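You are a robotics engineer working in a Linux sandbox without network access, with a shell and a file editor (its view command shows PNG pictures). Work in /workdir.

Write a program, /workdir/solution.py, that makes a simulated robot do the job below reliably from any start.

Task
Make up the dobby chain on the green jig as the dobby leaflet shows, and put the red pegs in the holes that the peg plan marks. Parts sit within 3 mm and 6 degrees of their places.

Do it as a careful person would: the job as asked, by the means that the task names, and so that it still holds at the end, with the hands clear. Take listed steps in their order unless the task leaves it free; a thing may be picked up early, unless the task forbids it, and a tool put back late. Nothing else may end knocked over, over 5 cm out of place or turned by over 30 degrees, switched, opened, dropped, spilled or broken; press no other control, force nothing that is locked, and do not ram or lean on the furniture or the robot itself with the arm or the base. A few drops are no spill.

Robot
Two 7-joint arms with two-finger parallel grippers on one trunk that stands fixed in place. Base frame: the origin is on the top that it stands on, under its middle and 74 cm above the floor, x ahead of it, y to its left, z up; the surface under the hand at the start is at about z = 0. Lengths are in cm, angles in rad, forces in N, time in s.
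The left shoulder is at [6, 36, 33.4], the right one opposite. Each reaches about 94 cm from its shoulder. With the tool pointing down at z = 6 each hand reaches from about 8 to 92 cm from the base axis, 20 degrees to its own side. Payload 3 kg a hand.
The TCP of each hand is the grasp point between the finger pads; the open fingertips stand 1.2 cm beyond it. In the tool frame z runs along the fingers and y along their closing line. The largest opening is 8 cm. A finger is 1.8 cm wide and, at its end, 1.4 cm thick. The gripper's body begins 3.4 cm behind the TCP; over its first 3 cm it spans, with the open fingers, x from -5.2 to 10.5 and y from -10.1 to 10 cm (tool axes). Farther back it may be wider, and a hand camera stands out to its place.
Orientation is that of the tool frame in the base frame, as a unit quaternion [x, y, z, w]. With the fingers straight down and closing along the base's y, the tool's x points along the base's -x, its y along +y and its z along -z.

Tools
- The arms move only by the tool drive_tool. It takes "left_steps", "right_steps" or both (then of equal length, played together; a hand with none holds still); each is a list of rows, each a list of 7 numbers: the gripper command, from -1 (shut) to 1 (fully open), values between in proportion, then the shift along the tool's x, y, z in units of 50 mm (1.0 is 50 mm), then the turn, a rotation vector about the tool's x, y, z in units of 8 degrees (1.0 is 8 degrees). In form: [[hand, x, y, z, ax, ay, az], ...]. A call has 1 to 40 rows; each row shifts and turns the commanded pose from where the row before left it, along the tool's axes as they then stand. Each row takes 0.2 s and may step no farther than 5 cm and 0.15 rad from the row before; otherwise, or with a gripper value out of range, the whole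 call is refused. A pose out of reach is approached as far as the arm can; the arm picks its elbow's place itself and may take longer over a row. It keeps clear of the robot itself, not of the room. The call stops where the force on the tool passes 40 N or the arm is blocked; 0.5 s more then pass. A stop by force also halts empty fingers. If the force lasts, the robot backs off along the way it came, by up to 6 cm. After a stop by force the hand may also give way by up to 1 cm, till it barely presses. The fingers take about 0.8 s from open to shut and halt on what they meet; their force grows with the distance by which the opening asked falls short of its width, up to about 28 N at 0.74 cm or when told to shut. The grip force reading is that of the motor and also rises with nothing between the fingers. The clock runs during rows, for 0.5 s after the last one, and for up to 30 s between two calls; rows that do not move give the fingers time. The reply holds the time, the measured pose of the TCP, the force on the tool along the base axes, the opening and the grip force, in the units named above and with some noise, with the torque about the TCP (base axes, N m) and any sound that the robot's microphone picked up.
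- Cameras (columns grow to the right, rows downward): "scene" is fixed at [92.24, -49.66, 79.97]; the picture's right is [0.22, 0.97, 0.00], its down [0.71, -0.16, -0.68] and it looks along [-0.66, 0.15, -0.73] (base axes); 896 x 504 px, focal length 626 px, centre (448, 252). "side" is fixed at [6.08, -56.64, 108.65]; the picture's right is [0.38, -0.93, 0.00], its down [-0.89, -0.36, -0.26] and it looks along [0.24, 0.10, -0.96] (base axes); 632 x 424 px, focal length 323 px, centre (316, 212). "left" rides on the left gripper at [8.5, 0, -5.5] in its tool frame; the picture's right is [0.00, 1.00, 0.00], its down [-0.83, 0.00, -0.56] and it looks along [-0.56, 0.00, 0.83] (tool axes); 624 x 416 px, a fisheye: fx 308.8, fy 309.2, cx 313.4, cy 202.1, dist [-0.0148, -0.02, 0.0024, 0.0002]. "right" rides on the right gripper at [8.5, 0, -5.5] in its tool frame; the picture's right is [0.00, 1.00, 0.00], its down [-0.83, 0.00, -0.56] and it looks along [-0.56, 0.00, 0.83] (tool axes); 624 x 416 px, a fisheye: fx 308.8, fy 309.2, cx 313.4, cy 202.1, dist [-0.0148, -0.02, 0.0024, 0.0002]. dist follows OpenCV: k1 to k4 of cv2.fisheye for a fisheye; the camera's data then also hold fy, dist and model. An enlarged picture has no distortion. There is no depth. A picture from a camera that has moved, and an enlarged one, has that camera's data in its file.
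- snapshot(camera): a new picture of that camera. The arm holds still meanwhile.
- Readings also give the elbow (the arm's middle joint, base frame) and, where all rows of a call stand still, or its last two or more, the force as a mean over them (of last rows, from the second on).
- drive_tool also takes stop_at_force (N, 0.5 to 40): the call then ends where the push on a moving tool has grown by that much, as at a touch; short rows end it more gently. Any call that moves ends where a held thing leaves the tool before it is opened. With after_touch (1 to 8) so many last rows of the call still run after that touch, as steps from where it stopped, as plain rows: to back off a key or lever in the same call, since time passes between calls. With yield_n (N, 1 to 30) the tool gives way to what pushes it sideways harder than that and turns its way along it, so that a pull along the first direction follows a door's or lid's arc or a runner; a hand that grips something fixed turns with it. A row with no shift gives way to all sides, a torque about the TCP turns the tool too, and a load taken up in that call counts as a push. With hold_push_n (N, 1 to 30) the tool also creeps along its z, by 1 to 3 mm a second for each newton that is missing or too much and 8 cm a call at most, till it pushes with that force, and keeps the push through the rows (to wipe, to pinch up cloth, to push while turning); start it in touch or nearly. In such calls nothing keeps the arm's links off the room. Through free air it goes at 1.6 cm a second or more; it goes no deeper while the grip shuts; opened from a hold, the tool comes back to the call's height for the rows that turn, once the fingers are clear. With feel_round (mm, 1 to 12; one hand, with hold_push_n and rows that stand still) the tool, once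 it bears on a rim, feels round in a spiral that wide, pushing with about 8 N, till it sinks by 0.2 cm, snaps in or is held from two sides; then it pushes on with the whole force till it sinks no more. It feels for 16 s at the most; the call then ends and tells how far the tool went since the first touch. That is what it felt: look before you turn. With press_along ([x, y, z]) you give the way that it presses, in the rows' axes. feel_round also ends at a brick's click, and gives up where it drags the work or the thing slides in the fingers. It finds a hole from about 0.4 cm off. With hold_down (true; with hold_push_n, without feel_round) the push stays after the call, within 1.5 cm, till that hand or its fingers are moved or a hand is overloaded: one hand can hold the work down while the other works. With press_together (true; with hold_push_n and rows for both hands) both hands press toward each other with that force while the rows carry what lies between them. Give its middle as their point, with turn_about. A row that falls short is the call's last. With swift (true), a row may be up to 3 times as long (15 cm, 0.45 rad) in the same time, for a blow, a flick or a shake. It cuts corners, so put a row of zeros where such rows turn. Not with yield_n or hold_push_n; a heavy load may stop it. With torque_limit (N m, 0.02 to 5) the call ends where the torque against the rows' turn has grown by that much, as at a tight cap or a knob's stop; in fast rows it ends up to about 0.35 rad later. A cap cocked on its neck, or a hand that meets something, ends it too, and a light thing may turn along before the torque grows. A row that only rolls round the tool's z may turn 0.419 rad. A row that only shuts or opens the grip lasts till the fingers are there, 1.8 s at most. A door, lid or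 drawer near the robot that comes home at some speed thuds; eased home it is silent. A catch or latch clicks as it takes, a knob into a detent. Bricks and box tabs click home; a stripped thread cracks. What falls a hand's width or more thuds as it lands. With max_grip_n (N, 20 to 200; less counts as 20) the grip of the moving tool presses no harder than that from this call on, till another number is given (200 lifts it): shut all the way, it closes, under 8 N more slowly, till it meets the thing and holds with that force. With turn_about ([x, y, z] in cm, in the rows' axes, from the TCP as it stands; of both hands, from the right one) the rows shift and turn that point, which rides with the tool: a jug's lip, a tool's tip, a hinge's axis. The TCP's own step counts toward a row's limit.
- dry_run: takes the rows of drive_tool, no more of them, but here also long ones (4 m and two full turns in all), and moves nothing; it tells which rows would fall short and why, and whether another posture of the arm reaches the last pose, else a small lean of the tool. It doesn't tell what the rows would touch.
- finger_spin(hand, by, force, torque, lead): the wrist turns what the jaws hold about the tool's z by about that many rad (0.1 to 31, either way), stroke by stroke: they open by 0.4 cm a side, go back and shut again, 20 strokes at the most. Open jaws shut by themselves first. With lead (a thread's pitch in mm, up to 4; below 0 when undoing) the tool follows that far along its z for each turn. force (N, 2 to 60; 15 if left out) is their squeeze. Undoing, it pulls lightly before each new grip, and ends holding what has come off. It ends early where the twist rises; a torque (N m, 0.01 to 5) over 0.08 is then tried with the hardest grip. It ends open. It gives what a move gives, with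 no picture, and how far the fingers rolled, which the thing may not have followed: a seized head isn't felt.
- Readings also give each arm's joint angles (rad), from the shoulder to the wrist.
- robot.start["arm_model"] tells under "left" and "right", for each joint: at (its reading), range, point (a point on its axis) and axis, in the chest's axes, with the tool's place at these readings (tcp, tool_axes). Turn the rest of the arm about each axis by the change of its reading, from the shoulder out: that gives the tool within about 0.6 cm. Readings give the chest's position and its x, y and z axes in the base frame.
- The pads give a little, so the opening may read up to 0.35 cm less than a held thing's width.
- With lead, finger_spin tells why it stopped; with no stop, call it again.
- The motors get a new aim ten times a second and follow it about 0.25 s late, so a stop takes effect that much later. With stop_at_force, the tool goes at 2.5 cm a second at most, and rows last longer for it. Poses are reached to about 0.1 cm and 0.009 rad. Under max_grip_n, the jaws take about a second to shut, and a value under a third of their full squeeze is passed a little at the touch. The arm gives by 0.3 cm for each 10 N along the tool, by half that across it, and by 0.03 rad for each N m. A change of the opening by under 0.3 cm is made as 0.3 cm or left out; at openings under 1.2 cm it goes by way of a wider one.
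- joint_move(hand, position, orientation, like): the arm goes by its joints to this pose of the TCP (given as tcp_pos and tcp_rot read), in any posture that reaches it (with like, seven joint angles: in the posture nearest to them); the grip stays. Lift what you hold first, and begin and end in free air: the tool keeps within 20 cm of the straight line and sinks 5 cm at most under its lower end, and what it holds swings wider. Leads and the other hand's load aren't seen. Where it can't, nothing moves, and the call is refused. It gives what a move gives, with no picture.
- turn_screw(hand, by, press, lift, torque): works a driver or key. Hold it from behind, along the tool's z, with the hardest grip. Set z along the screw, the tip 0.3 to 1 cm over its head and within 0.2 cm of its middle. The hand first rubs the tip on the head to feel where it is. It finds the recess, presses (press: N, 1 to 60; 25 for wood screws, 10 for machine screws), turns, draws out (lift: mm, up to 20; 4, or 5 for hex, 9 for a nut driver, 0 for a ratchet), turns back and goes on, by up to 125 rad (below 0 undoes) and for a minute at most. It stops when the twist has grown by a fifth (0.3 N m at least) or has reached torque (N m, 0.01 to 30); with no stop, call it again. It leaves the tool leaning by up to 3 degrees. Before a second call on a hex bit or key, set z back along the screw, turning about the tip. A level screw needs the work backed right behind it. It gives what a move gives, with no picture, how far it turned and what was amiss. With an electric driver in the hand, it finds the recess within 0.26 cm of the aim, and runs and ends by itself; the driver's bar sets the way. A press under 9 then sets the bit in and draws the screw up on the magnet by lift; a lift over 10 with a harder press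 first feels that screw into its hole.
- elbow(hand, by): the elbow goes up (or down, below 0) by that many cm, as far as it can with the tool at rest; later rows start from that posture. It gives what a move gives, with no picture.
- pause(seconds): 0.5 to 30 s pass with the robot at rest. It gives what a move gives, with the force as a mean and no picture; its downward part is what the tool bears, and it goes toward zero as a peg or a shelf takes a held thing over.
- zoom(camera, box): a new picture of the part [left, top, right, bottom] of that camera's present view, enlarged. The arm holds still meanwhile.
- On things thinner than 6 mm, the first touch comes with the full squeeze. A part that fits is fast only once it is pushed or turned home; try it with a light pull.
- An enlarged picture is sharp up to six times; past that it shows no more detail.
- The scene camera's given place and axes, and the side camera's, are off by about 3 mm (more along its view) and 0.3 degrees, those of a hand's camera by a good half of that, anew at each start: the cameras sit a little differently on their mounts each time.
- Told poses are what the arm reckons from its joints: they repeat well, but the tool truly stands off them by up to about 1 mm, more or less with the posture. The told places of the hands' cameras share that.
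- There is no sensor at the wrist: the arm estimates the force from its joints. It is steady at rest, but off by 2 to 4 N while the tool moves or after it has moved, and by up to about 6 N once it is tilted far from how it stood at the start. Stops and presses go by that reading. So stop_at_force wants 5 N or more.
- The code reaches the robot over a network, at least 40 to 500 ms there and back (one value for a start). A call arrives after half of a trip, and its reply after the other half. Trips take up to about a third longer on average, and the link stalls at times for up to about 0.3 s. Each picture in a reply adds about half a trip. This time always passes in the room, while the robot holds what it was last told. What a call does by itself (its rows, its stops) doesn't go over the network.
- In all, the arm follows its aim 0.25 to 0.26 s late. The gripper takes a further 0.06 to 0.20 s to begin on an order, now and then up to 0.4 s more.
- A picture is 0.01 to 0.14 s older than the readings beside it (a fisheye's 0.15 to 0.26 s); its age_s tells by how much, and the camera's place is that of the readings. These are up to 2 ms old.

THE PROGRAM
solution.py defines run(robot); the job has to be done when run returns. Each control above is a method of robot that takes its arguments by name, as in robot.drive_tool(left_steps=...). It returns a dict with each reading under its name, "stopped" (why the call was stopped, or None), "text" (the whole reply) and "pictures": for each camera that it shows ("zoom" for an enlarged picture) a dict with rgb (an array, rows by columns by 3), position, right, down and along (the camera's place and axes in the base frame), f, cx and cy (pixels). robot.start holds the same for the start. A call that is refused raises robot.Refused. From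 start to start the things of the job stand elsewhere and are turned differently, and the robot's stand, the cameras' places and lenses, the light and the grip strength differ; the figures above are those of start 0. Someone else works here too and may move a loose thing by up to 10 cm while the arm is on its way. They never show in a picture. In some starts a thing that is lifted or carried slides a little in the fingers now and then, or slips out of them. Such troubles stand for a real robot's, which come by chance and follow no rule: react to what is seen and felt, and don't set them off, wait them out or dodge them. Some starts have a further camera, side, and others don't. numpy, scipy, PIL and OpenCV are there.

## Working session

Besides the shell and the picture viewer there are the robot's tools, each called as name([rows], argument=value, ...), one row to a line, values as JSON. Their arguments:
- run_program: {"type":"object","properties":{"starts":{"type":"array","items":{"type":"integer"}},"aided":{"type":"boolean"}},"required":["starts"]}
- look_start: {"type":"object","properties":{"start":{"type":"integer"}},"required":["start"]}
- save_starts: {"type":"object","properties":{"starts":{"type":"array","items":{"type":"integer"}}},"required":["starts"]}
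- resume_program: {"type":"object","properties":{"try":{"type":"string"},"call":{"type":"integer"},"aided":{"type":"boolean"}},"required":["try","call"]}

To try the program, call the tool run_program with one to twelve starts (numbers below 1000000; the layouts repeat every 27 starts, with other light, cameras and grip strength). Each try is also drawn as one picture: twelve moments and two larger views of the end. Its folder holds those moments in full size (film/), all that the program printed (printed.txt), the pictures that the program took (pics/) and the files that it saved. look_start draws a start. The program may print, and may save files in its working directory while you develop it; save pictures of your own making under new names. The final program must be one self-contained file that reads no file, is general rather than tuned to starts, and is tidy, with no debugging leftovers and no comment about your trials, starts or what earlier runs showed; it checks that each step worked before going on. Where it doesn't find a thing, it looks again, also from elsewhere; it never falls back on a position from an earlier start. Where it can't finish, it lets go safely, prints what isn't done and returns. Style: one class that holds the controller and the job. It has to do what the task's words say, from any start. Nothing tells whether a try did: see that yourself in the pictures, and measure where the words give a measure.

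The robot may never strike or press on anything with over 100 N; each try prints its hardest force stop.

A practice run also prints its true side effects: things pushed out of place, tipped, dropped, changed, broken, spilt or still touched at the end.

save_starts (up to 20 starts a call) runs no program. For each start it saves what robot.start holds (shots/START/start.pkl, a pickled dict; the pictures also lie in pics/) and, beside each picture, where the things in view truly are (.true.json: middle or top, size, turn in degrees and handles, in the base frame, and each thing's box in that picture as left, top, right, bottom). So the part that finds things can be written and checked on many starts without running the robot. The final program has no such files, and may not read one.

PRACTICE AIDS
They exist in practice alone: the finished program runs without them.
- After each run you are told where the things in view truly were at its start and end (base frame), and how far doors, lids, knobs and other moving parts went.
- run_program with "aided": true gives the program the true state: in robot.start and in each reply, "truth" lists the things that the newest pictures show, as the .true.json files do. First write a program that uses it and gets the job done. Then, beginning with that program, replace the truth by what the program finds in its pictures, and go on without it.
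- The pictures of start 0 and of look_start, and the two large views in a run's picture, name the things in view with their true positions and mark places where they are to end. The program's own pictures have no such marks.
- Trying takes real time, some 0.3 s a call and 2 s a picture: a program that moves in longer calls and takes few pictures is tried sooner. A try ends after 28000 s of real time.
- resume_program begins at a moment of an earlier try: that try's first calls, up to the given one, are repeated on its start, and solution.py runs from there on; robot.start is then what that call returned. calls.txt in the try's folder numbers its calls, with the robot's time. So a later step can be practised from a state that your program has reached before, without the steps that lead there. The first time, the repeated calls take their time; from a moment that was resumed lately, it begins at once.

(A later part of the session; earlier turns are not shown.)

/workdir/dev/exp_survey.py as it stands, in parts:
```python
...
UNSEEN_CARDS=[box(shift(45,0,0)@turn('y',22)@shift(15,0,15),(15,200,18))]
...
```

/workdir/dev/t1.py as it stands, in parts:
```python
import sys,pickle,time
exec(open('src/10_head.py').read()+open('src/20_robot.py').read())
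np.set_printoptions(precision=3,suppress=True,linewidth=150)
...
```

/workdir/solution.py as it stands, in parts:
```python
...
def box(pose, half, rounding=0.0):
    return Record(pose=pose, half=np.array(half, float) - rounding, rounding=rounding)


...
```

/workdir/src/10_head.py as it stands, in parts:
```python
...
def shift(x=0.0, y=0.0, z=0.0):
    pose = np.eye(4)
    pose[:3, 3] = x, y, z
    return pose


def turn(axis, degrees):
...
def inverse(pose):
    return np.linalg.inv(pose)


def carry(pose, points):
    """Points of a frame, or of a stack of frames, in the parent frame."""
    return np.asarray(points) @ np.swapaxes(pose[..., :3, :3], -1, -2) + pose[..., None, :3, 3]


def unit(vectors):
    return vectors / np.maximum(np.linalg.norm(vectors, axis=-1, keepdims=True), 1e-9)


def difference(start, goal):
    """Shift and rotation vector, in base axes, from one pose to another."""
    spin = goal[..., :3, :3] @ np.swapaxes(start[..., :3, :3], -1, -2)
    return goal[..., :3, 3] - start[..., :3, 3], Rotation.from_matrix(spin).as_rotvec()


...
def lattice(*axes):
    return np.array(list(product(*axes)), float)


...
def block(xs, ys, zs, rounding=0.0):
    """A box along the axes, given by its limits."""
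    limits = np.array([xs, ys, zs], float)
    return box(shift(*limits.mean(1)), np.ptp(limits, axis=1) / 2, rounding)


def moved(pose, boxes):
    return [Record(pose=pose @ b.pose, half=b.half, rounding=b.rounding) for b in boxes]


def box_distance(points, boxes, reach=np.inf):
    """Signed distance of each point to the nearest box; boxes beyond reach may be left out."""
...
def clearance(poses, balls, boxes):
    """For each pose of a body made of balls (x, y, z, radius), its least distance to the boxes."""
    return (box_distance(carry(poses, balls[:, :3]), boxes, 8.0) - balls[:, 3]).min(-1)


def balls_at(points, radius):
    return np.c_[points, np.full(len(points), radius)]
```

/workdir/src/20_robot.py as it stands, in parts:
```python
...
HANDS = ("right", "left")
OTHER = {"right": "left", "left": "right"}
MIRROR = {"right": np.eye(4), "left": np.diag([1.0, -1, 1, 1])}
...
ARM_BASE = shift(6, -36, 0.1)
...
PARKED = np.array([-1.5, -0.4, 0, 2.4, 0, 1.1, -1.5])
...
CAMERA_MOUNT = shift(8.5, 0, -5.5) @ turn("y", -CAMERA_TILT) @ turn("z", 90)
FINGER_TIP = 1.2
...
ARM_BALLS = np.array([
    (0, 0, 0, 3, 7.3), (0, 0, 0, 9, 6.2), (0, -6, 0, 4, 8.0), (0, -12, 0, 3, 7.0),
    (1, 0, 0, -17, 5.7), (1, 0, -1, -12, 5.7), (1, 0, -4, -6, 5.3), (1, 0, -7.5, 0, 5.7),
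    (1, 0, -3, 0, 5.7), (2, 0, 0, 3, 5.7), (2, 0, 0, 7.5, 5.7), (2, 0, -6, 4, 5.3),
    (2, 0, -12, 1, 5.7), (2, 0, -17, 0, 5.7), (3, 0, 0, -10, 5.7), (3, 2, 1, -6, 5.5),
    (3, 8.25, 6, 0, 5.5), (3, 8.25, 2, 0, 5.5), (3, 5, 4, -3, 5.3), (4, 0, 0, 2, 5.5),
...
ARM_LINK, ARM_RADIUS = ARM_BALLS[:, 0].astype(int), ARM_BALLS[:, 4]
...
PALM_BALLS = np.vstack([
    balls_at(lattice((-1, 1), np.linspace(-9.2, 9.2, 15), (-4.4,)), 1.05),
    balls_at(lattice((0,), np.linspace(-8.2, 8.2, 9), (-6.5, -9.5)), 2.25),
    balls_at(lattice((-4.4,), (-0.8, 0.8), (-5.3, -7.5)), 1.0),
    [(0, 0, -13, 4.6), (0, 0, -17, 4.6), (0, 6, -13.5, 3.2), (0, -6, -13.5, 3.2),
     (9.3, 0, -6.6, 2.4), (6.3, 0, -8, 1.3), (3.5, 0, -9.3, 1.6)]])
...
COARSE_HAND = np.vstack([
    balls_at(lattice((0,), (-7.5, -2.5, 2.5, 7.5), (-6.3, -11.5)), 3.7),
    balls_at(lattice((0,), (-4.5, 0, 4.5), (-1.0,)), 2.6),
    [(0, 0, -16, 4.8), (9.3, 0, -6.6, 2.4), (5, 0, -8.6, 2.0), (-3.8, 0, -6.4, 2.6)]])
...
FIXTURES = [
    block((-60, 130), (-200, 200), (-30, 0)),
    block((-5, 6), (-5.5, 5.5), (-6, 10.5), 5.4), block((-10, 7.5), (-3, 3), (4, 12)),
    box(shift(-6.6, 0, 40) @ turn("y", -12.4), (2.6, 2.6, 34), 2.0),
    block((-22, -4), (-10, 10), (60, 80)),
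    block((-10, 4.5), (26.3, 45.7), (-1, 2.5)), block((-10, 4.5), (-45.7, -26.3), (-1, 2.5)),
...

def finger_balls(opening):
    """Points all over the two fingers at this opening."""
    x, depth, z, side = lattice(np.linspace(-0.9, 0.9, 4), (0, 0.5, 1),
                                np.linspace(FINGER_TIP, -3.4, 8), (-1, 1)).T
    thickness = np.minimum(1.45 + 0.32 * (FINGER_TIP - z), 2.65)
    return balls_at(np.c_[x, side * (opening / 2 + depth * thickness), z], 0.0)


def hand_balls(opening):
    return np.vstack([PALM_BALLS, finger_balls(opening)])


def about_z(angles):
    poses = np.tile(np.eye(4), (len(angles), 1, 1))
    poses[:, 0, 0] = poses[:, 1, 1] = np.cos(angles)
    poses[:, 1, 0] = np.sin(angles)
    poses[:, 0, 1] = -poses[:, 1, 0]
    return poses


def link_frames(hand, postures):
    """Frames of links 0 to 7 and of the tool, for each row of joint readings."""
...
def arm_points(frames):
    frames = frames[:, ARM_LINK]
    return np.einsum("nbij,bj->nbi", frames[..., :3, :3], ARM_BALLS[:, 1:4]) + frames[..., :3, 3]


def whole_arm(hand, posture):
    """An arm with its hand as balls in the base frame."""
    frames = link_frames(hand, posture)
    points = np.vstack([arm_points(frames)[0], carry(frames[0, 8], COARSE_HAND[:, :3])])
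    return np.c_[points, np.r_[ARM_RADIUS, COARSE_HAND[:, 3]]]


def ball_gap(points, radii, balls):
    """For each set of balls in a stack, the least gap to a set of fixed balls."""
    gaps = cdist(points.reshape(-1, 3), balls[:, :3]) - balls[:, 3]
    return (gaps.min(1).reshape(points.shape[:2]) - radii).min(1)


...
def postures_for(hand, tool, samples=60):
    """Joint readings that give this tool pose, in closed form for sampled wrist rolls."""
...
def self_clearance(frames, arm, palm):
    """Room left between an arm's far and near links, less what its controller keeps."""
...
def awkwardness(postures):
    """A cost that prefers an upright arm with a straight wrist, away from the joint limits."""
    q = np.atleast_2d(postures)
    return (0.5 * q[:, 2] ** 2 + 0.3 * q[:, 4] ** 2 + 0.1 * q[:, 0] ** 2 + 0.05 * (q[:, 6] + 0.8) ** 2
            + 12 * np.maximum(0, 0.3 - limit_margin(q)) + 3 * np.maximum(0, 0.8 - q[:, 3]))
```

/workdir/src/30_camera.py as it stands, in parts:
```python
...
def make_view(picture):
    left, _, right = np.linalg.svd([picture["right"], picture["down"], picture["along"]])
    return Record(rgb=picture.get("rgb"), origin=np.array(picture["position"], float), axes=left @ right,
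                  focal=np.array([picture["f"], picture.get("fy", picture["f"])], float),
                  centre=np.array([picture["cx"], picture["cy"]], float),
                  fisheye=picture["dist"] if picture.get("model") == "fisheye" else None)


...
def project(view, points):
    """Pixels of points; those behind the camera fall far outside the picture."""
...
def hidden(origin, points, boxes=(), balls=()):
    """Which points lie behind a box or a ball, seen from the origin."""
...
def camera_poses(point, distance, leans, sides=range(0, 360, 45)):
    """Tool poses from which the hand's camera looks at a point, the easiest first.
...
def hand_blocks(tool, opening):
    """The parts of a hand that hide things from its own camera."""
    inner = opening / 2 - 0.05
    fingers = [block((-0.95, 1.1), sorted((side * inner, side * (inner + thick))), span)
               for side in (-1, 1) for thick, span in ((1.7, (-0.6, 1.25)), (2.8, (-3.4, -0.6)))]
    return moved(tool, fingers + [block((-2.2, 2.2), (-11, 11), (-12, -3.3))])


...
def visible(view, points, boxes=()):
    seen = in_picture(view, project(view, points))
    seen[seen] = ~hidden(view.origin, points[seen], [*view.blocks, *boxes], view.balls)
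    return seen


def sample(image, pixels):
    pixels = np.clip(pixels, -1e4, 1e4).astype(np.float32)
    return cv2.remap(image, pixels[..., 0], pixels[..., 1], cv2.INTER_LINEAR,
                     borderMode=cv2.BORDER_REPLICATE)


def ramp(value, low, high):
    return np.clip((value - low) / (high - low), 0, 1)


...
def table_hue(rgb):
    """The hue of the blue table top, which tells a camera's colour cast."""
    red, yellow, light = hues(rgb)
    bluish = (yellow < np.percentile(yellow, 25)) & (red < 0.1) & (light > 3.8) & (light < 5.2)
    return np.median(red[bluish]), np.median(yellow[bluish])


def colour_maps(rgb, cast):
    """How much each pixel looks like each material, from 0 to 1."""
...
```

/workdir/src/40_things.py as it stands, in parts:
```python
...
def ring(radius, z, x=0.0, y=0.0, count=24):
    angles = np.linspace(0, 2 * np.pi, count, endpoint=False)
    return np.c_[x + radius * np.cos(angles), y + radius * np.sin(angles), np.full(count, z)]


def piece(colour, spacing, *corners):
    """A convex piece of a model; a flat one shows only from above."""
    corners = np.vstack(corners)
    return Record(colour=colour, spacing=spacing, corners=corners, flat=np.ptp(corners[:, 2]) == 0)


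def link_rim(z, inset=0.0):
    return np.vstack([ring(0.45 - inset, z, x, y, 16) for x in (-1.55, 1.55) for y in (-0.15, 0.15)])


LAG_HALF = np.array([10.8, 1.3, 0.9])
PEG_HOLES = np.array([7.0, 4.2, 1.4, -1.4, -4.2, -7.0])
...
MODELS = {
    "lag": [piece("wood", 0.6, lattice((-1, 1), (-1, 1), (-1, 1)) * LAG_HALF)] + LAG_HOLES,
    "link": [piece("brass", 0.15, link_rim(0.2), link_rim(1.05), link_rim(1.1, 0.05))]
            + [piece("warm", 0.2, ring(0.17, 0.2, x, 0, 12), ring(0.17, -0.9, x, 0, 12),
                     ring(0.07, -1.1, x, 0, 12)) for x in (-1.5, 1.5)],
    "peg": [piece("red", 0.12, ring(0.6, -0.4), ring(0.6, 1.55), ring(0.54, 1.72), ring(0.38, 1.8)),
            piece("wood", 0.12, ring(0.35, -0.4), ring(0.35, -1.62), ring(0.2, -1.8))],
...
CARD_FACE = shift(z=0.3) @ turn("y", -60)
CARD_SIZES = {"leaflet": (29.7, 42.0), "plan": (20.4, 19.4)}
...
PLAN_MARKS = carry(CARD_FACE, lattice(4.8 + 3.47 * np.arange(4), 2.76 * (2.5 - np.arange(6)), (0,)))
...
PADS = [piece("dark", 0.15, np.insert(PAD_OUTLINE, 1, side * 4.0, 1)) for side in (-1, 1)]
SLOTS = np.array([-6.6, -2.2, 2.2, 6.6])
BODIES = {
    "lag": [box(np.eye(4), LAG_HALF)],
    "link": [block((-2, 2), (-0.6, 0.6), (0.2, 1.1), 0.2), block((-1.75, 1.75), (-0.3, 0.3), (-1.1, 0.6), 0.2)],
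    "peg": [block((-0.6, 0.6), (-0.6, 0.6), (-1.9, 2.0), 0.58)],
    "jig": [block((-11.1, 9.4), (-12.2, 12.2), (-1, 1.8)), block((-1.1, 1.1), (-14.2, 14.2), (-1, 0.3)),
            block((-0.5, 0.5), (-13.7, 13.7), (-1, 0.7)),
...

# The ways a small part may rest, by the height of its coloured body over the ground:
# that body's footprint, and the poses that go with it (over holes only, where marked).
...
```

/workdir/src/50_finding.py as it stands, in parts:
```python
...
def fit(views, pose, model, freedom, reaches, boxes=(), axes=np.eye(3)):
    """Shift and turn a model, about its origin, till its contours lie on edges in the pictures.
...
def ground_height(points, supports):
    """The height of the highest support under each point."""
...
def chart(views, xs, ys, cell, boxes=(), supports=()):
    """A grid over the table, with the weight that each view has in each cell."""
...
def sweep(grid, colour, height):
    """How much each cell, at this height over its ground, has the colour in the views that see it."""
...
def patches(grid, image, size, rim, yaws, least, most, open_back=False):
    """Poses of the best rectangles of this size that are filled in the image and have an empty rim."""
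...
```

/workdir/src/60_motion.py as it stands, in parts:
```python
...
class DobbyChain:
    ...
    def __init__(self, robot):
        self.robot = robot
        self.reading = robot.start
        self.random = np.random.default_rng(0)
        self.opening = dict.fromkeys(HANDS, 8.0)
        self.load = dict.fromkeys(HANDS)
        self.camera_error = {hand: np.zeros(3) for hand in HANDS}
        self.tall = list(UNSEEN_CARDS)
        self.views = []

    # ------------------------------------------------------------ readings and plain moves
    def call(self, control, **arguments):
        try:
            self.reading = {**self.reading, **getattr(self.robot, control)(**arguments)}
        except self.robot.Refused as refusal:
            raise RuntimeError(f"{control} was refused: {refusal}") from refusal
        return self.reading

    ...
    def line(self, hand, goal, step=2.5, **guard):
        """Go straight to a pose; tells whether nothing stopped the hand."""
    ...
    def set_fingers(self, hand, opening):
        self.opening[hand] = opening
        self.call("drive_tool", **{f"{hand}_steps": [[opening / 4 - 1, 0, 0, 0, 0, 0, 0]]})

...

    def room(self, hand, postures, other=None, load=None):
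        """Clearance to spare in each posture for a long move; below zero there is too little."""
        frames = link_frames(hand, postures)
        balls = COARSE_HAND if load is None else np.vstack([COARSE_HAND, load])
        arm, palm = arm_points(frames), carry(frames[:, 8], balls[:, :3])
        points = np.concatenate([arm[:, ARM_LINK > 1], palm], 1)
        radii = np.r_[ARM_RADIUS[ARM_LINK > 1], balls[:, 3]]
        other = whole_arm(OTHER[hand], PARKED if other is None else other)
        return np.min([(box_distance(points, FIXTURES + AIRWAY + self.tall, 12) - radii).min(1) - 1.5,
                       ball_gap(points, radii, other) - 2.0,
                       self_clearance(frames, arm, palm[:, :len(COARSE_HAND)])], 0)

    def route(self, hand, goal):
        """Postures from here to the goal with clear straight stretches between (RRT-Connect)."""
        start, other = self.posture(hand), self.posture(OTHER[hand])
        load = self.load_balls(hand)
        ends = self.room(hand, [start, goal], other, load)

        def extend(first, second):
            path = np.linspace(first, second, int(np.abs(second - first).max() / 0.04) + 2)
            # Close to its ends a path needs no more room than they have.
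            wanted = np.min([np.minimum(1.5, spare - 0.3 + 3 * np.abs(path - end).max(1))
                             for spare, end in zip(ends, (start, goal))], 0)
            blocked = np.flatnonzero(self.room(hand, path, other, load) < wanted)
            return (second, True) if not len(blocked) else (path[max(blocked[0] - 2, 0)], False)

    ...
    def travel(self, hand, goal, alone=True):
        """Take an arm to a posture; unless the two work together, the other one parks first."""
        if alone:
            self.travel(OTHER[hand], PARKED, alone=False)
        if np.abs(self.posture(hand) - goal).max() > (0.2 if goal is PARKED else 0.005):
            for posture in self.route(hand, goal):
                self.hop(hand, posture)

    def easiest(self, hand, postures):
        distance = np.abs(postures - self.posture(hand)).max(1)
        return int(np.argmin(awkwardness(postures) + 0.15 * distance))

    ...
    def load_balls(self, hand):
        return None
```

```bash
cd /workdir; python3 - <<'E'
p='src/40_things.py'; s=open(p).read()
s=s.replace("flat=np.ptp(corners[:, 2]) == 0)","flat=np.ptp(corners[:, 2]) == 0)")
s=s.replace("for x in (-1.55, 1.55) for y in (-0.15, 0.15)])","for x in (-1.55, 1.55) for y in (-0.125, 0.125)])")
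s=s.replace('''[piece("brass", 0.15, link_rim(0.2), link_rim(1.05), link_rim(1.1, 0.05))]
            + [piece("warm", 0.2, ring(0.17, 0.2, x, 0, 12), ring(0.17, -0.9, x, 0, 12),''','''[piece("brass", 0.15, link_rim(0.25), link_rim(1.05), link_rim(1.1, 0.05))]
            + [piece("warm", 0.2, ring(0.17, 0.25, x, 0, 12), ring(0.17, -0.92, x, 0, 12),''')
s=s.replace("ring(0.6, 1.55), ring(0.54, 1.72), ring(0.38, 1.8))","ring(0.6, 1.66), ring(0.55, 1.76), ring(0.44, 1.8))")
s=s.replace('''    "lag": [box(np.eye(4), LAG_HALF)],''','''    "lag": [box(np.eye(4), LAG_HALF, 0.4)],''')
s=s[:s.index("# The ways a small part")]+'''# The ways a part may rest, by the height of its coloured body over the ground: that body's
# footprint and the poses that go with it. A pose that reaches below the ground needs a hole.
RESTS = {
    "lag": [(1.8, (21.6, 2.6), [shift(z=0.9), shift(z=0.9) @ turn("x", 180)]
             + [shift(z=1.3) @ turn("x", roll) for roll in (90, -90)])],
    "link": [(1.75, (4.0, 1.2), [shift(z=1.1)]),
             (0.55, (4.0, 1.1), [shift(z=-0.25), shift(z=1.1) @ turn("x", 180)]
              + [turn("z", yaw) @ shift(0, 0.67, 0.58) @ turn("x", 90) for yaw in (0, 180)])],
    "peg": [(2.0, (1.2, 1.2), [shift(z=1.8), shift(z=0.4)]),
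            (0.6, (2.2, 1.2), [turn("z", yaw) @ shift(-0.7, 0, 0.6) @ turn("y", 90) for yaw in (0, 180)])]}
KINDS = ("lag", "link", "peg")
COLOURS = {"lag": "wood", "link": "brass", "peg": "red"}
# Turns that leave a part as it was.
SPINS = {kind: np.array([turn("z", yaw) for yaw in range(0, 360, step)])
         for kind, step in zip(KINDS, (180, 180, 15))}
PART_BALLS = {"lag": balls_at(lattice(np.linspace(-10, 10, 11), (0,), (0,)), 1.6),
              "link": balls_at(lattice((-1.3, 0, 1.3), (0,), (-0.4, 0.5)), 0.8),
              "peg": balls_at(lattice((0,), (0,), (-1.2, 0, 1.2)), 0.7)}
# How far a part goes down from where it first meets its slot or holes.
SEAT_DEPTH = {"lag": 0.75, "link": 1.35, "peg": 1.4}


def lowest(kind, pose):
    return min(carry(pose, part.corners)[:, 2].min() for part in MODELS[kind])


def grasp_table(kind, *families):
    """Tool poses in a part's frame, without those that only differ by a spin of the part.

    A family gives points, the closing line, the way down, how far the fingers reach down past
    the point, the width held, a penalty and the pitches of the tool about the closing line.
    """
    table = []
    for points, closing, down, reach, width, penalty, pitches in families:
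        for number, pitch, side in product(range(len(points)), pitches, (1, -1)):
            attitude = np.eye(4)
            attitude[:3, :3] = np.c_[np.cross(closing, down) * side, np.multiply(closing, side), down]
            corner = 0.9 * np.abs(turn("y", pitch)[2, :3]).sum()
            pose = (shift(*points[number]) @ attitude @ shift(z=reach - corner) @ turn("y", pitch)
                    @ shift(z=0.9 - FINGER_TIP))
            if all(np.abs(SPINS[kind] @ known.pose - pose).max((1, 2)).min() > 1e-6 for known in table):
                table.append(Record(pose=pose, width=width, penalty=penalty + 0.6 * number + (pitch / 32) ** 2))
    return sorted(table, key=lambda grasp: grasp.penalty)


X, Y, Z = np.eye(3)
GRASPS = {
    "lag": grasp_table(
        "lag",
        (lattice((0, 3, 6), (0,), (0.9,)), Y, -Z, 0.8, 2.6, 0, (0, -15, 15, 30)),
        (lattice((3, 6), (0,), (0,)), Y, Z, 0.4, 2.6, 2, (0, 20)),
        (lattice((3, 6), (0,), (0,)), Z, Y, 0.2, 1.8, 2, (0, 20))),
    "link": grasp_table(
        "link",
        (lattice((0, 0.5, 1.05), (0,), (1.1,)), Y, -Z, 0.72, 1.15, 0, (0, -15, 15, 30, 42)),
        (lattice((1.05,), (0,), (1.1,)), Y, Z, -0.15, 1.15, 2.5, (0, -15, 20, 40)),
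        (lattice((2,), (0,), (0.68,)), Y, -X, 0.85, 1.15, 3, (0,)),
        (lattice((0,), (0,), (1.1,)), X, -Z, 0.72, 4.0, 2, (0, -15, 15, 30)),
        (lattice((0,), (0,), (1.1,)), X, Z, -0.15, 4.0, 1.5, (0, -15, 20, 40)),
        (lattice((0,), (0,), (0.68,)), X, Y, 0.43, 4.0, 1.5, (0, -15, 20, 40)),
        (lattice((0,), (0,), (0.68,)), Z, Y, 0.43, 0.85, 2, (0, -15, 20))),
    "peg": grasp_table(
        "peg",
        (lattice((0,), (0,), (1.8,)), Y, -Z, 1.5, 1.2, 0, (0, -20, 15, 30, 42, 54)),
        (lattice((0,), (0,), (1.8,)), Y, -Z, 0.9, 1.2, 1.5, (0, 20, 40)),
        (lattice((0,), (0,), (1.1,)), Y, X, 0.46, 1.2, 0.5, (38, 46, 54)),
        (lattice((0,), (0,), (-0.3,)), Y, X, 0.46, 1.2, 2, (0, -15, 20, 40)),
        (lattice((0,), (0,), (0,)), Z, X, 0.46, 3.6, 3.5, (0, 20)))}


def chain_places(jig, marks):
    """Where the parts belong, each with the slots and spots of the holes that take it."""
    slots = [jig @ shift(x, 0, 2.7) @ turn("z", 90) for x in SLOTS]
    places = [("lag", slot, []) for slot in slots]
    for end, row in product((9.6, -9.6), range(3)):
        places.append(("link", jig @ shift(SLOTS[row] + 2.2, end, 3.35),
                       [(slots[row], (end, -0.7, 0.9)), (slots[row + 1], (end, 0.7, 0.9))]))
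    for row, column in np.argwhere(marks):
        places.append(("peg", jig @ shift(SLOTS[row], PEG_HOLES[column], 4.0),
                       [(slots[row], (PEG_HOLES[column], 0, 0.9))]))
    return [Record(kind=kind, pose=pose, holes=holes) for kind, pose, holes in places]


def aligned(kind, pose, like):
    """The pose of a part, spun so as to be as near to another as it can."""
    spun = pose @ SPINS[kind]
    return spun[np.argmax((spun[:, :3, :3] * like[:3, :3]).sum((1, 2)))]


def sits_in(place, pose):
    way, spin = difference(place.pose, aligned(place.kind, pose, place.pose))
    askew = np.linalg.norm(spin[:2] if place.kind == "peg" else spin)
    return np.hypot(*way[:2]) < 0.6 and abs(way[2]) < 0.4 and askew < (0.04 if place.kind == "lag" else 0.2)


'''
open(p,'w').write(s)

p='src/20_robot.py'; s=open(p).read()
s=s.replace('''def hand_balls(opening):
    return np.vstack([PALM_BALLS, finger_balls(opening)])
''','''def hand_balls(opening):
    return np.vstack([PALM_BALLS + (0, 0, 0, 0.3), finger_balls(opening)])


def hand_boxes(opening):
    """A hand as boxes in its tool frame, the fingers first."""
    fingers = [block((-0.9, 0.9), sorted((side * opening / 2, side * (opening / 2 + thick))), span)
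               for side in (-1, 1) for thick, span in ((1.9, (-0.6, FINGER_TIP)), (2.7, (-3.4, -0.6)))]
    return fingers + [block((-2.2, 2.2), (-10.3, 10.3), (-12, -3.4)), block((-5.4, 0), (-1.8, 1.8), (-8.5, -4.3)),
                      block((2, 11.7), (-2.4, 2.4), (-11, -4.2), 1.5), block((-4.6, 4.6), (-9, 9), (-22, -10), 3)]
''')
s=s.replace('''def finger_balls''','''# Long moves keep over the things on the table and between the walls of the room.
AIRWAY = [block((-60, 130), (-200, 200), (-30, 6)), block((-90, -34), (-200, 200), (0, 150)),
          block((82, 130), (-200, 200), (0, 150))]


def card_zone(first, last):
    """The space at the back of the table, between two values of y, where cards may lean."""
    return box(shift(45, (first + last) / 2) @ turn("y", 22) @ shift(15, 0, 15), (15, (last - first) / 2, 18))


def finger_balls''',1).replace("7.2)]\n\n\n# Long","7.2)]\n# Long")
open(p,'w').write(s)

p='src/50_finding.py'; s=open(p).read()
s=s.rstrip('\n')+'''


def colour_share(views, kind, pose, boxes):
    """How much the middle of a part in this pose shows the part's colour."""
    corners = MODELS[kind][0].corners
    points = carry(pose, (corners + corners.mean(0)) / 2)
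    shares = [sample(view.maps[COLOURS[kind]], project(view, points)[None])[0, visible(view, points, boxes)]
              for view in views]
    return np.concatenate(shares + [[0.0]]).mean()


def match(views, kind, pose, freedom, reaches, boxes, axes=np.eye(3)):
    """Fit a part; its quality counts the colour as well as the contours."""
    if kind == "peg":
        freedom = np.array(freedom) * np.r_[1, 1, 1, np.abs(pose[:3, 2] @ axes) < 0.9]
    found = fit(views, pose, MODELS[kind], freedom, reaches, boxes, axes)
    found.quality *= ramp(colour_share(views, kind, found.pose, boxes), 0, 0.7) * ramp(found.count, 0, 20)
    return found


def facing(views, pose, boxes):
    """The views that look down on a spot."""
    point = pose[None, :3, 3] + (0, 0, 0.8)
    return [view for view in views if unit(view.origin - point)[0, 2] > 0.5 and visible(view, point, boxes)[0]]


def resting_poses(grid, kind, most, blank=()):
    """Poses in which parts of this kind may rest where the grid shows their colour."""
    poses = []
    for height, size, rests in RESTS[kind]:
        image = sweep(grid, COLOURS[kind], height) * (box_distance(grid.points, blank) > 0)
        yaws = range(0, 180, 180 if size[0] == size[1] else 3 if kind == "lag" else 15)
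        for spot in patches(grid, image, size, 0.6, yaws, 0.2, most):
            poses += [spot @ rest for rest in rests if lowest(kind, spot @ rest) > -0.1]
    return poses


def distinct(kind, matches, most):
    """The best matches that don't overlap; a part counts as upright unless another way fits better."""
    kept = []
    for found in sorted(matches, key=lambda m: -m.quality * (1.12 if kind == "lag" and m.pose[2, 2] > 0.9 else 1)):
        middle = carry(found.pose, MODELS[kind][0].corners).mean(0, keepdims=True)
        taken = [b for other in kept for b in moved(other.pose, BODIES[kind])]
        if found.quality > 0.3 and len(kept) < most and box_distance(middle, taken)[0] > 0.5:
            kept.append(found)
    return kept


def find_jig(views):
    grid = chart(views, (0, 60), (-80, 50), 0.5)
    spots = patches(grid, sweep(grid, "green", 1.8), (20.5, 24.4), 3, range(-12, 13, 6), 0.4, 1)
    return spots[0] @ shift(0.85) if spots else None


def find_cards(views, jig):
    """The leaflet and the peg plan, by the lower edges of their faces."""
    x, y = jig[:2, 3]
    grid = chart(views, (x + 10, x + 42), (y - 54, y + 46), 0.4, FIXTURES[1:])
    pale, cards = sweep(grid, "pale", 0.3), {}
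    for name, (_, wide) in CARD_SIZES.items():
        for spot in patches(grid, pale, (3, wide), 2, range(-36, 37, 3), 0.2, 1, open_back=True):
            found = fit(views, spot @ shift(-1.5), MODELS[name], (1.5, 1.5, 0, 0, 0, 5), (2.5, 1.0, 0.4), FIXTURES[1:])
            if found.quality > 0.35:
                cards[name] = found.pose
                pale[np.abs(carry(inverse(found.pose), grid.points)[..., 1]) < wide / 2 + 1] = 0
    return cards


def find_racks(views, jig):
    x, y = jig[:2, 3]
    grid = chart(views, (x - 28, x + 28), (y - 54, y + 20), 0.4, FIXTURES[1:])
    spots = patches(grid, sweep(grid, "brown", 2.3), (21, 7.9), 1.2, range(0, 180, 5), 0.3, 2)
    return [fit(views, spot, MODELS["rack"], (1, 1, 0, 0, 0, 4), (1.0, 0.4), FIXTURES[1:]).pose for spot in spots]


def read_marks(view, plan):
    """Which holes the plan marks, by row and column, or None unless every mark is plain to see."""
    points = carry(plan, PLAN_MARKS[:, None] + ring(0.7, 0) @ CARD_FACE[:3, :3].T)
    red = sample(view.maps["red"], project(view, points)).mean(1)
    if visible(view, points).all() and np.all(np.abs(red - 0.5) > 0.25) and red.max() > 0.5:
        return red.reshape(4, 6) > 0.5
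    return None


'''
open(p,'w').write(s)

p='src/60_motion.py'; s=open(p).read()
s=s.replace('''        self.tall = list(UNSEEN_CARDS)
        self.views = []
''','''        self.cast = {}
        self.way_out = {hand: [] for hand in HANDS}
        self.active = "right"
        self.jig = None
        self.tall, self.low = [card_zone(-200, 200)], []
        self.parts, self.places = [], []
        self.setbacks = []
        self.known = {}
''')
s=s.replace('''    def room(self, hand, postures, other=None, load=None):
        """Clearance to spare in each posture for a long move; below zero there is too little."""
        frames = link_frames(hand, postures)
        balls = COARSE_HAND if load is None else np.vstack([COARSE_HAND, load])
        arm, palm = arm_points(frames), carry(frames[:, 8], balls[:, :3])
        points = np.concatenate([arm[:, ARM_LINK > 1], palm], 1)
        radii = np.r_[ARM_RADIUS[ARM_LINK > 1], balls[:, 3]]
        other = whole_arm(OTHER[hand], PARKED if other is None else other)
        return np.min([(box_distance(points, FIXTURES + AIRWAY + self.tall, 12) - radii).min(1) - 1.5,
                       ball_gap(points, radii, other) - 2.0,
                       self_clearance(frames, arm, palm[:, :len(COARSE_HAND)])], 0)
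''','''    def room(self, hand, postures, balls, other=None, close=False):
        """Clearance to spare in each posture; below zero there is too little.

        balls stand for the hand with its load and other for the other arm, parked if left out.
        Close to the work, on straight lines, less room will do.
        """
        frames = link_frames(hand, postures)
        arm = arm_points(frames)
        points = np.concatenate([arm[:, ARM_LINK > 1], carry(frames[:, 8], balls[:, :3])], 1)
        radii = np.r_[ARM_RADIUS[ARM_LINK > 1], balls[:, 3]]
        other = whole_arm(OTHER[hand], PARKED) if other is None else other
        boxes = FIXTURES + self.tall + ([] if close else AIRWAY)
        return np.min([(box_distance(points, boxes, 12) - radii).min(1) - (0.3 if close else 1.5),
                       ball_gap(points, radii, other) - (0.8 if close else 2.0),
                       self_clearance(frames, arm, carry(frames[:, 8], COARSE_HAND[:, :3]))], 0)

    def bulk(self, hand):
        load = self.load[hand]
        return COARSE_HAND if load is None else laden(load.part.kind, load)
''')
s=s.replace('''        start, other = self.posture(hand), self.posture(OTHER[hand])
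        load = self.load_balls(hand)
        ends = self.room(hand, [start, goal], other, load)
''','''        start, balls = self.posture(hand), self.bulk(hand)
        other = whole_arm(OTHER[hand], self.posture(OTHER[hand]), self.bulk(OTHER[hand]))
        ends = self.room(hand, [start, goal], balls, other)
''')
s=s.replace("self.room(hand, path, other, load) < wanted","self.room(hand, path, balls, other) < wanted")
s=s.replace('''            self.travel(OTHER[hand], PARKED, alone=False)
''','''            self.travel(OTHER[hand], PARKED, alone=False)
            self.active = hand
''')
s=s[:s.index("    def easiest")]+'''    def free_postures(self, hand, tool, balls, other=None):
        """Postures for this tool pose that a long move may end in, the easiest first."""
        postures = postures_for(hand, tool)
        if len(postures):
            postures = postures[self.room(hand, postures, balls, other) > 0.5]
        return postures[np.argsort(awkwardness(postures) + 0.15 * np.abs(postures - self.posture(hand)).max(1))]

'''
open(p,'w').write(s)
p='src/20_robot.py'; s=open(p).read()
s=s.replace('''def whole_arm(hand, posture):''','''def whole_arm(hand, posture, balls=COARSE_HAND):''').replace('''carry(frames[0, 8], COARSE_HAND[:, :3])])
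    return np.c_[points, np.r_[ARM_RADIUS, COARSE_HAND[:, 3]]]''','''carry(frames[0, 8], balls[:, :3])])
    return np.c_[points, np.r_[ARM_RADIUS, balls[:, 3]]]''')
open(p,'w').write(s)
E
cat > src/55_handling.py <<'E'
# ---------------------------------------------------------------- holding parts

SLACK = {"lag": 0.3, "link": 0.5, "peg": 0.5}
HOVER_HEIGHT = 8.6
STAND_OFF = 11.0


def laden(kind, grasp):
    """The hand with a part in it, as balls in the tool frame."""
    balls = PART_BALLS[kind]
    return np.vstack([COARSE_HAND, np.c_[carry(inverse(grasp.pose), balls[:, :3]), balls[:, 3]]])


def tool_options(kind, grasp, poses, boxes, rise):
    """The tool poses that hold a part in one of these poses with the hand clear of the boxes.

    The hand has to be clear when raised by rise. Each option has a cost and the room at its sides.
    """
    tools = (poses[:, None] @ SPINS[kind] @ grasp.pose).reshape(-1, 4, 4)
    numbers = np.flatnonzero(tools[:, 2, 2] < -0.5)
    balls = hand_balls(grasp.width + SLACK[kind])
    if len(numbers):
        numbers = numbers[clearance(shift(z=rise) @ tools[numbers], balls, boxes) > 0]
    if not len(numbers):
        return []
    gaps = np.minimum(clearance(shift(z=0.7) @ tools[numbers], balls, boxes), 1.0)
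    return [Record(tool=tools[n], number=n // len(SPINS[kind]), grasp=grasp, gap=gap,
                   cost=8 * max(0.7 - gap, 0) ** 2 + 1.5 * (1 + tools[n, 2, 2]))
            for n, gap in zip(numbers, gaps)]


def reach_cost(hand, tool):
    """A guess at how hard a tool pose is for an arm."""
    outward = tool[:2, 3] - (MIRROR[hand] @ ARM_BASE)[:2, 3]
    wrist = np.linalg.norm(outward - 20 * tool[:2, 2])
    return 0.08 * (max(36 - wrist, 0) + max(wrist - 64, 0)) + 0.3 * (1 + unit(outward) @ tool[:2, 0])


def second_grasps(kind, held, grasp):
    """Tool poses in the part's frame at which another hand can take a held part in this grasp."""
    tools = SPINS[kind] @ grasp.pose
    tools = tools[tools[:, :3, 2] @ held.pose[:3, 2] < 0.3]
    if not len(tools):
        return tools
    relative = inverse(held.pose) @ tools
    balls, boxes = hand_balls(grasp.width + 1.0), hand_boxes(held.width + 0.5)
    gaps = np.min([clearance(path, balls, boxes) for back in (0, 2.5, 6)
                   for path in (relative @ shift(z=-back), shift(z=back) @ relative)], 0)
    return tools[[n for n in np.argsort(-gaps)[:2] if gaps[n] > 0.15]]


def meeting_poses(giver, held, taken, spots):
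    """Poses of a part in the air for a hand-over, those that suit both arms best first."""
    poses = np.tile(np.eye(4), (600, 1, 1))
    poses[:, :3, :3] = Rotation.random(600, random_state=0).as_matrix()
    merit = 0
    for hand, grasp in ((giver, held), (OTHER[giver], taken)):
        tools = MIRROR[hand] @ poses @ grasp
        merit = merit + tools[:, :3, 2] @ (0.1, 0.8, -0.6) + 0.15 * tools[:, 2, 0]
    return [shift(*spot) @ poses[n] for first in (0, 8, 16) for spot in spots
            for n in np.argsort(-merit)[first:first + 8]]


E
cat > src/65_seeing.py <<'E'
    # ------------------------------------------------------------ looking

    def raw_picture(self, hand, point=None, radius=None):
        """A picture from a hand at rest, enlarged to this radius round a point if one is given."""
        self.call("pause", seconds=0.5)
        if point is None:
            return make_view(self.call("snapshot", camera=hand)["pictures"][hand])
        lens, camera = make_view(self.robot.start["pictures"][hand]), self.tool(hand) @ CAMERA_MOUNT
        lens.origin, lens.axes = camera[:3, 3], camera[:3, :3].T
        size = np.array(lens.rgb.shape[1::-1])
        half = np.clip(lens.focal[0] * radius / np.linalg.norm(point - lens.origin), 52, 170)
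        centre = np.clip(project(lens, point), half + 1, size - half - 1)
        corners = np.r_[centre - half, centre + half].round().astype(int).tolist()
        return make_view(self.call("zoom", camera=hand, box=corners)["pictures"]["zoom"])

    def develop(self, hand, view, tool):
        view.origin = view.origin - tool[:3, :3] @ self.camera_error[hand]
        view.smooth = cv2.GaussianBlur(view.rgb.astype(np.float32), (0, 0), 0.7)
        view.maps = colour_maps(view.rgb, self.cast[hand])
        view.blocks = hand_blocks(tool, self.width(hand))
        view.balls = np.vstack([whole_arm(OTHER[hand], self.posture(OTHER[hand])),
                                whole_arm(hand, self.posture(hand))[:24]])
        return view

    def picture(self, hand, point=None, radius=None):
        view = self.raw_picture(hand, point, radius)
        return self.develop(hand, view, self.tool(hand))

    def face(self, point, distance, leans=(0, 15, 30), sides=range(0, 360, 45), hands=None):
        """Point the camera of whichever hand gets there easily at a spot; returns that hand."""
        point = np.array(point, float)
        tools = camera_poses(point, distance, leans, sides)
        for some, hand in product((tools[:5], tools[5:]), hands or (self.active, OTHER[self.active])):
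            for tool in some:
                for posture in self.free_postures(hand, tool, COARSE_HAND)[:1]:
                    arms = np.vstack([whole_arm(OTHER[hand], PARKED), whole_arm(hand, posture)[:len(ARM_BALLS)]])
                    blind = hidden((tool @ CAMERA_MOUNT)[:3, 3], point[None], FIXTURES[1:], arms)[0]
                    if awkwardness(posture)[0] < 2.5 and not blind:
                        self.travel(hand, posture)
                        if self.opening[hand] < 8:
                            self.set_fingers(hand, 8.0)
                        return hand
        return None

    def views_of(self, *aims):
        """Pictures for aims of a point, a distance, an enlargement's radius and perhaps leans and sides."""
        views = []
        for point, distance, radius, *bearing in aims:
            hand = self.face(point, distance, *bearing)
            if hand:
                views.append(self.picture(hand, np.array(point) if radius else None, radius))
        return views

    def calibrate(self, hand):
        """Learn a camera's colour cast from the table and its place from the finger pads."""
        shots = []
        for x, y in ((26, 0), (26, -12), (30, -24)):
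            if self.face(carry(MIRROR[hand], [(x, y, 0)])[0], 36, hands=[hand]):
                shots.append((self.raw_picture(hand), self.tool(hand)))
        if not shots:
            raise RuntimeError(f"the {hand} camera can't be brought over the table")
        self.cast[hand] = np.median([table_hue(view.rgb) for view, _ in shots], 0)
        for view, tool in shots:
            self.develop(hand, view, tool)
            view.origin, view.axes = carry(inverse(tool), [view.origin])[0], view.axes @ tool[:3, :3]
            view.blocks = view.balls = ()
        pads = fit([view for view, _ in shots], np.eye(4), PADS, (0.3, 0.3, 0.3, 0, 0, 0), (0.6, 0.25, 0.12))
        if pads.quality > 0.35:
            self.camera_error[hand] = pads.pose[:3, 3]

    def locate_jig(self):
        for y in (-22, 10, -45):
            rough = find_jig(self.views_of(((30, y, 0), 60, None)))
            if rough is not None:
                top = rough[:3, 3] + (0, 0, 1.8)
                views = self.views_of((top, 30, None), (top, 30, 15))
                found = fit(views, rough, MODELS["jig"], (1, 1, 0, 0, 0, 3), (1.5, 0.5, 0.2))
                if found.quality > 0.35:
                    return found.pose
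        raise RuntimeError("the green jig was not found")

    def read_plan(self, plan):
        middle = carry(plan, PLAN_MARKS).mean(0)
        front = np.degrees(np.arctan2(plan[1, 0], plan[0, 0])) + 180
        for distance, side in ((34, 0), (40, 15), (30, -15)):
            for view in self.views_of((middle, distance, 14, (50, 40, 30), (front + side, front - 20, front + 20))):
                found = fit([view], plan, MODELS["plan"], (0.5, 0.5, 0, 0, 0, 2), (1.0, 0.4))
                marks = read_marks(view, found.pose)
                if marks is not None:
                    return marks
        raise RuntimeError("the peg plan could not be read")

    def obstacles(self, but=None):
        """Boxes for everything on the table, leaving out one part."""
        parts = [b for part in self.parts if part is not but for b in moved(part.pose, BODIES[part.kind])]
        return FIXTURES + self.tall + self.low + parts

    def supports(self):
        lags = [b for part in self.parts if part.kind == "lag" for b in moved(part.pose, [box(np.eye(4), LAG_HALF)])
                if abs(part.pose[2, 2]) > 0.9]
        return [b for b in self.low if b.half[:2].min() > 1.05] + lags

    def survey(self):
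        """Look over the whole table and list the parts that lie on it or sit in the chain."""
        x, y = self.jig[:2, 3]
        spots = carry(self.jig, np.c_[SURVEY_SPOTS, np.zeros(len(SURVEY_SPOTS))])
        spots[:, :2] += self.random.uniform(-3, 3, 2)
        views = self.views_of(*[(spot, 34, None) for spot in spots])
        cards = find_cards(views, self.jig)
        if len(cards) == len(CARD_SIZES):
            self.tall = [b for name, pose in cards.items() for b in moved(pose, BODIES[name])]
            self.tall += [card_zone(-200, y - 58), card_zone(y + 52, 200)]
        self.low = moved(self.jig, BODIES["jig"])
        self.low += [b for pose in find_racks(views, self.jig) for b in moved(pose, BODIES["rack"])]
        if not self.places:
            if "plan" not in cards:
                raise RuntimeError("the peg plan was not found")
            self.places = chain_places(self.jig, self.read_plan(cards["plan"]))
        self.parts = []
        for kind in KINDS:
            places = [place for place in self.places if place.kind == kind]
            boxes = self.obstacles()[1:]
            grid = chart(views, (x - 36, x + 30), (y - 57, y + 52), 0.3 if kind == "lag" else 0.2, boxes, self.supports())
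            label = moved(self.jig, [block((-11.4, -8.6), (-10.5, 10.5), (-1, 3))] if kind == "link" else [])
            poses = [place.pose for place in places] + resting_poses(grid, kind, len(places) + 3, label)
            matches = [match(facing(views, pose, boxes), kind, pose, (0.4, 0.4, 0.15, 0, 0, 8), (0.7, 0.3), boxes)
                       for pose in poses]
            for found in distinct(kind, matches, len(places)):
                place = next((place for place in places if sits_in(place, found.pose)), None)
                plain = found.quality > 0.45 and found.pose[2, 2] > 0.9 and lowest(kind, found.pose) < 0.3
                self.parts.append(Record(kind=kind, pose=found.pose if place is None else place.pose,
                                         place=place, certain=plain or place is not None))
        for part in [part for part in self.parts if not part.certain]:
            self.inspect(part)

    def inspect(self, part):
        """Look closely, from three sides, at how a part lies; forget it if it isn't there."""
        kind, (x, y, z) = part.kind, part.pose[:3, 3]
        distance, radius = (30, 13) if kind == "lag" else (22, 4)
        views = self.views_of(*[((x, y, z), distance, radius, *bearing) for bearing in (
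            ((0, 15, 30),), ((32, 20), (90, 45, 135)), ((32, 20), (-90, -45, -135)))])
        boxes = self.obstacles(but=part)[1:]
        span = radius + 1
        supports = [b for b in self.supports() if not np.allclose(b.pose, part.pose)]
        grid = chart(views, (x - span, x + span), (y - span, y + span), 0.2, boxes, supports)
        poses = [part.pose] + [pose for pose in resting_poses(grid, kind, 2) if np.hypot(*pose[:2, 3] - (x, y)) < 2]
        best = distinct(kind, [match(views, kind, pose, (0.5, 0.5, 0.5, 12, 12, 12), (1.0, 0.5, 0.25, 0.15), boxes)
                               for pose in poses], 1)
        if not best:
            self.parts = [other for other in self.parts if other is not part]
            return
        part.pose, part.certain = settled(kind, best[0].pose, supports), True
        part.place = next((place for place in self.open_places(kind) if sits_in(place, part.pose)), None)

    def open_places(self, kind):
        return [place for place in self.places
                if place.kind == kind and not any(part.place is place for part in self.parts)]

E
cat >> src/50_finding.py <<'E'
def settled(kind, pose, supports):
    """A measured pose made exact where it is all but one of the ways to rest on flat ground."""
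    ground = ground_height(pose[None, :3, 3], supports)[0]
    for rest in [rest for _, _, rests in RESTS[kind] for rest in rests]:
        spun = pose @ (np.array([turn("z", yaw) for yaw in range(360)]) if kind == "peg" else np.eye(4)[None])
        near = spun[np.argmax(spun[:, 2, :3] @ rest[2, :3])]
        way = near[:3, :3] @ rest[:3, :3].T
        if way[2, 2] > np.cos(np.radians(1.5 if kind == "lag" else 6)) and abs(pose[2, 3] - ground - rest[2, 3]) < 0.35:
            exact = turn("z", np.degrees(np.arctan2(way[1, 0], way[0, 0]))) @ rest
            exact[:3, 3] = *pose[:2, 3], ground + rest[2, 3]
            return exact
    return shift(z=max(0.0, -lowest(kind, pose))) @ pose


# Spots round the jig over which the table is surveyed.
SURVEY_SPOTS = ((0, 0), (12, -16), (12, -41), (-14, -42), (-16, -17), (-16, 8), (-12, 32), (10, 34), (12, 9))


E
```

```text
(no output)
```

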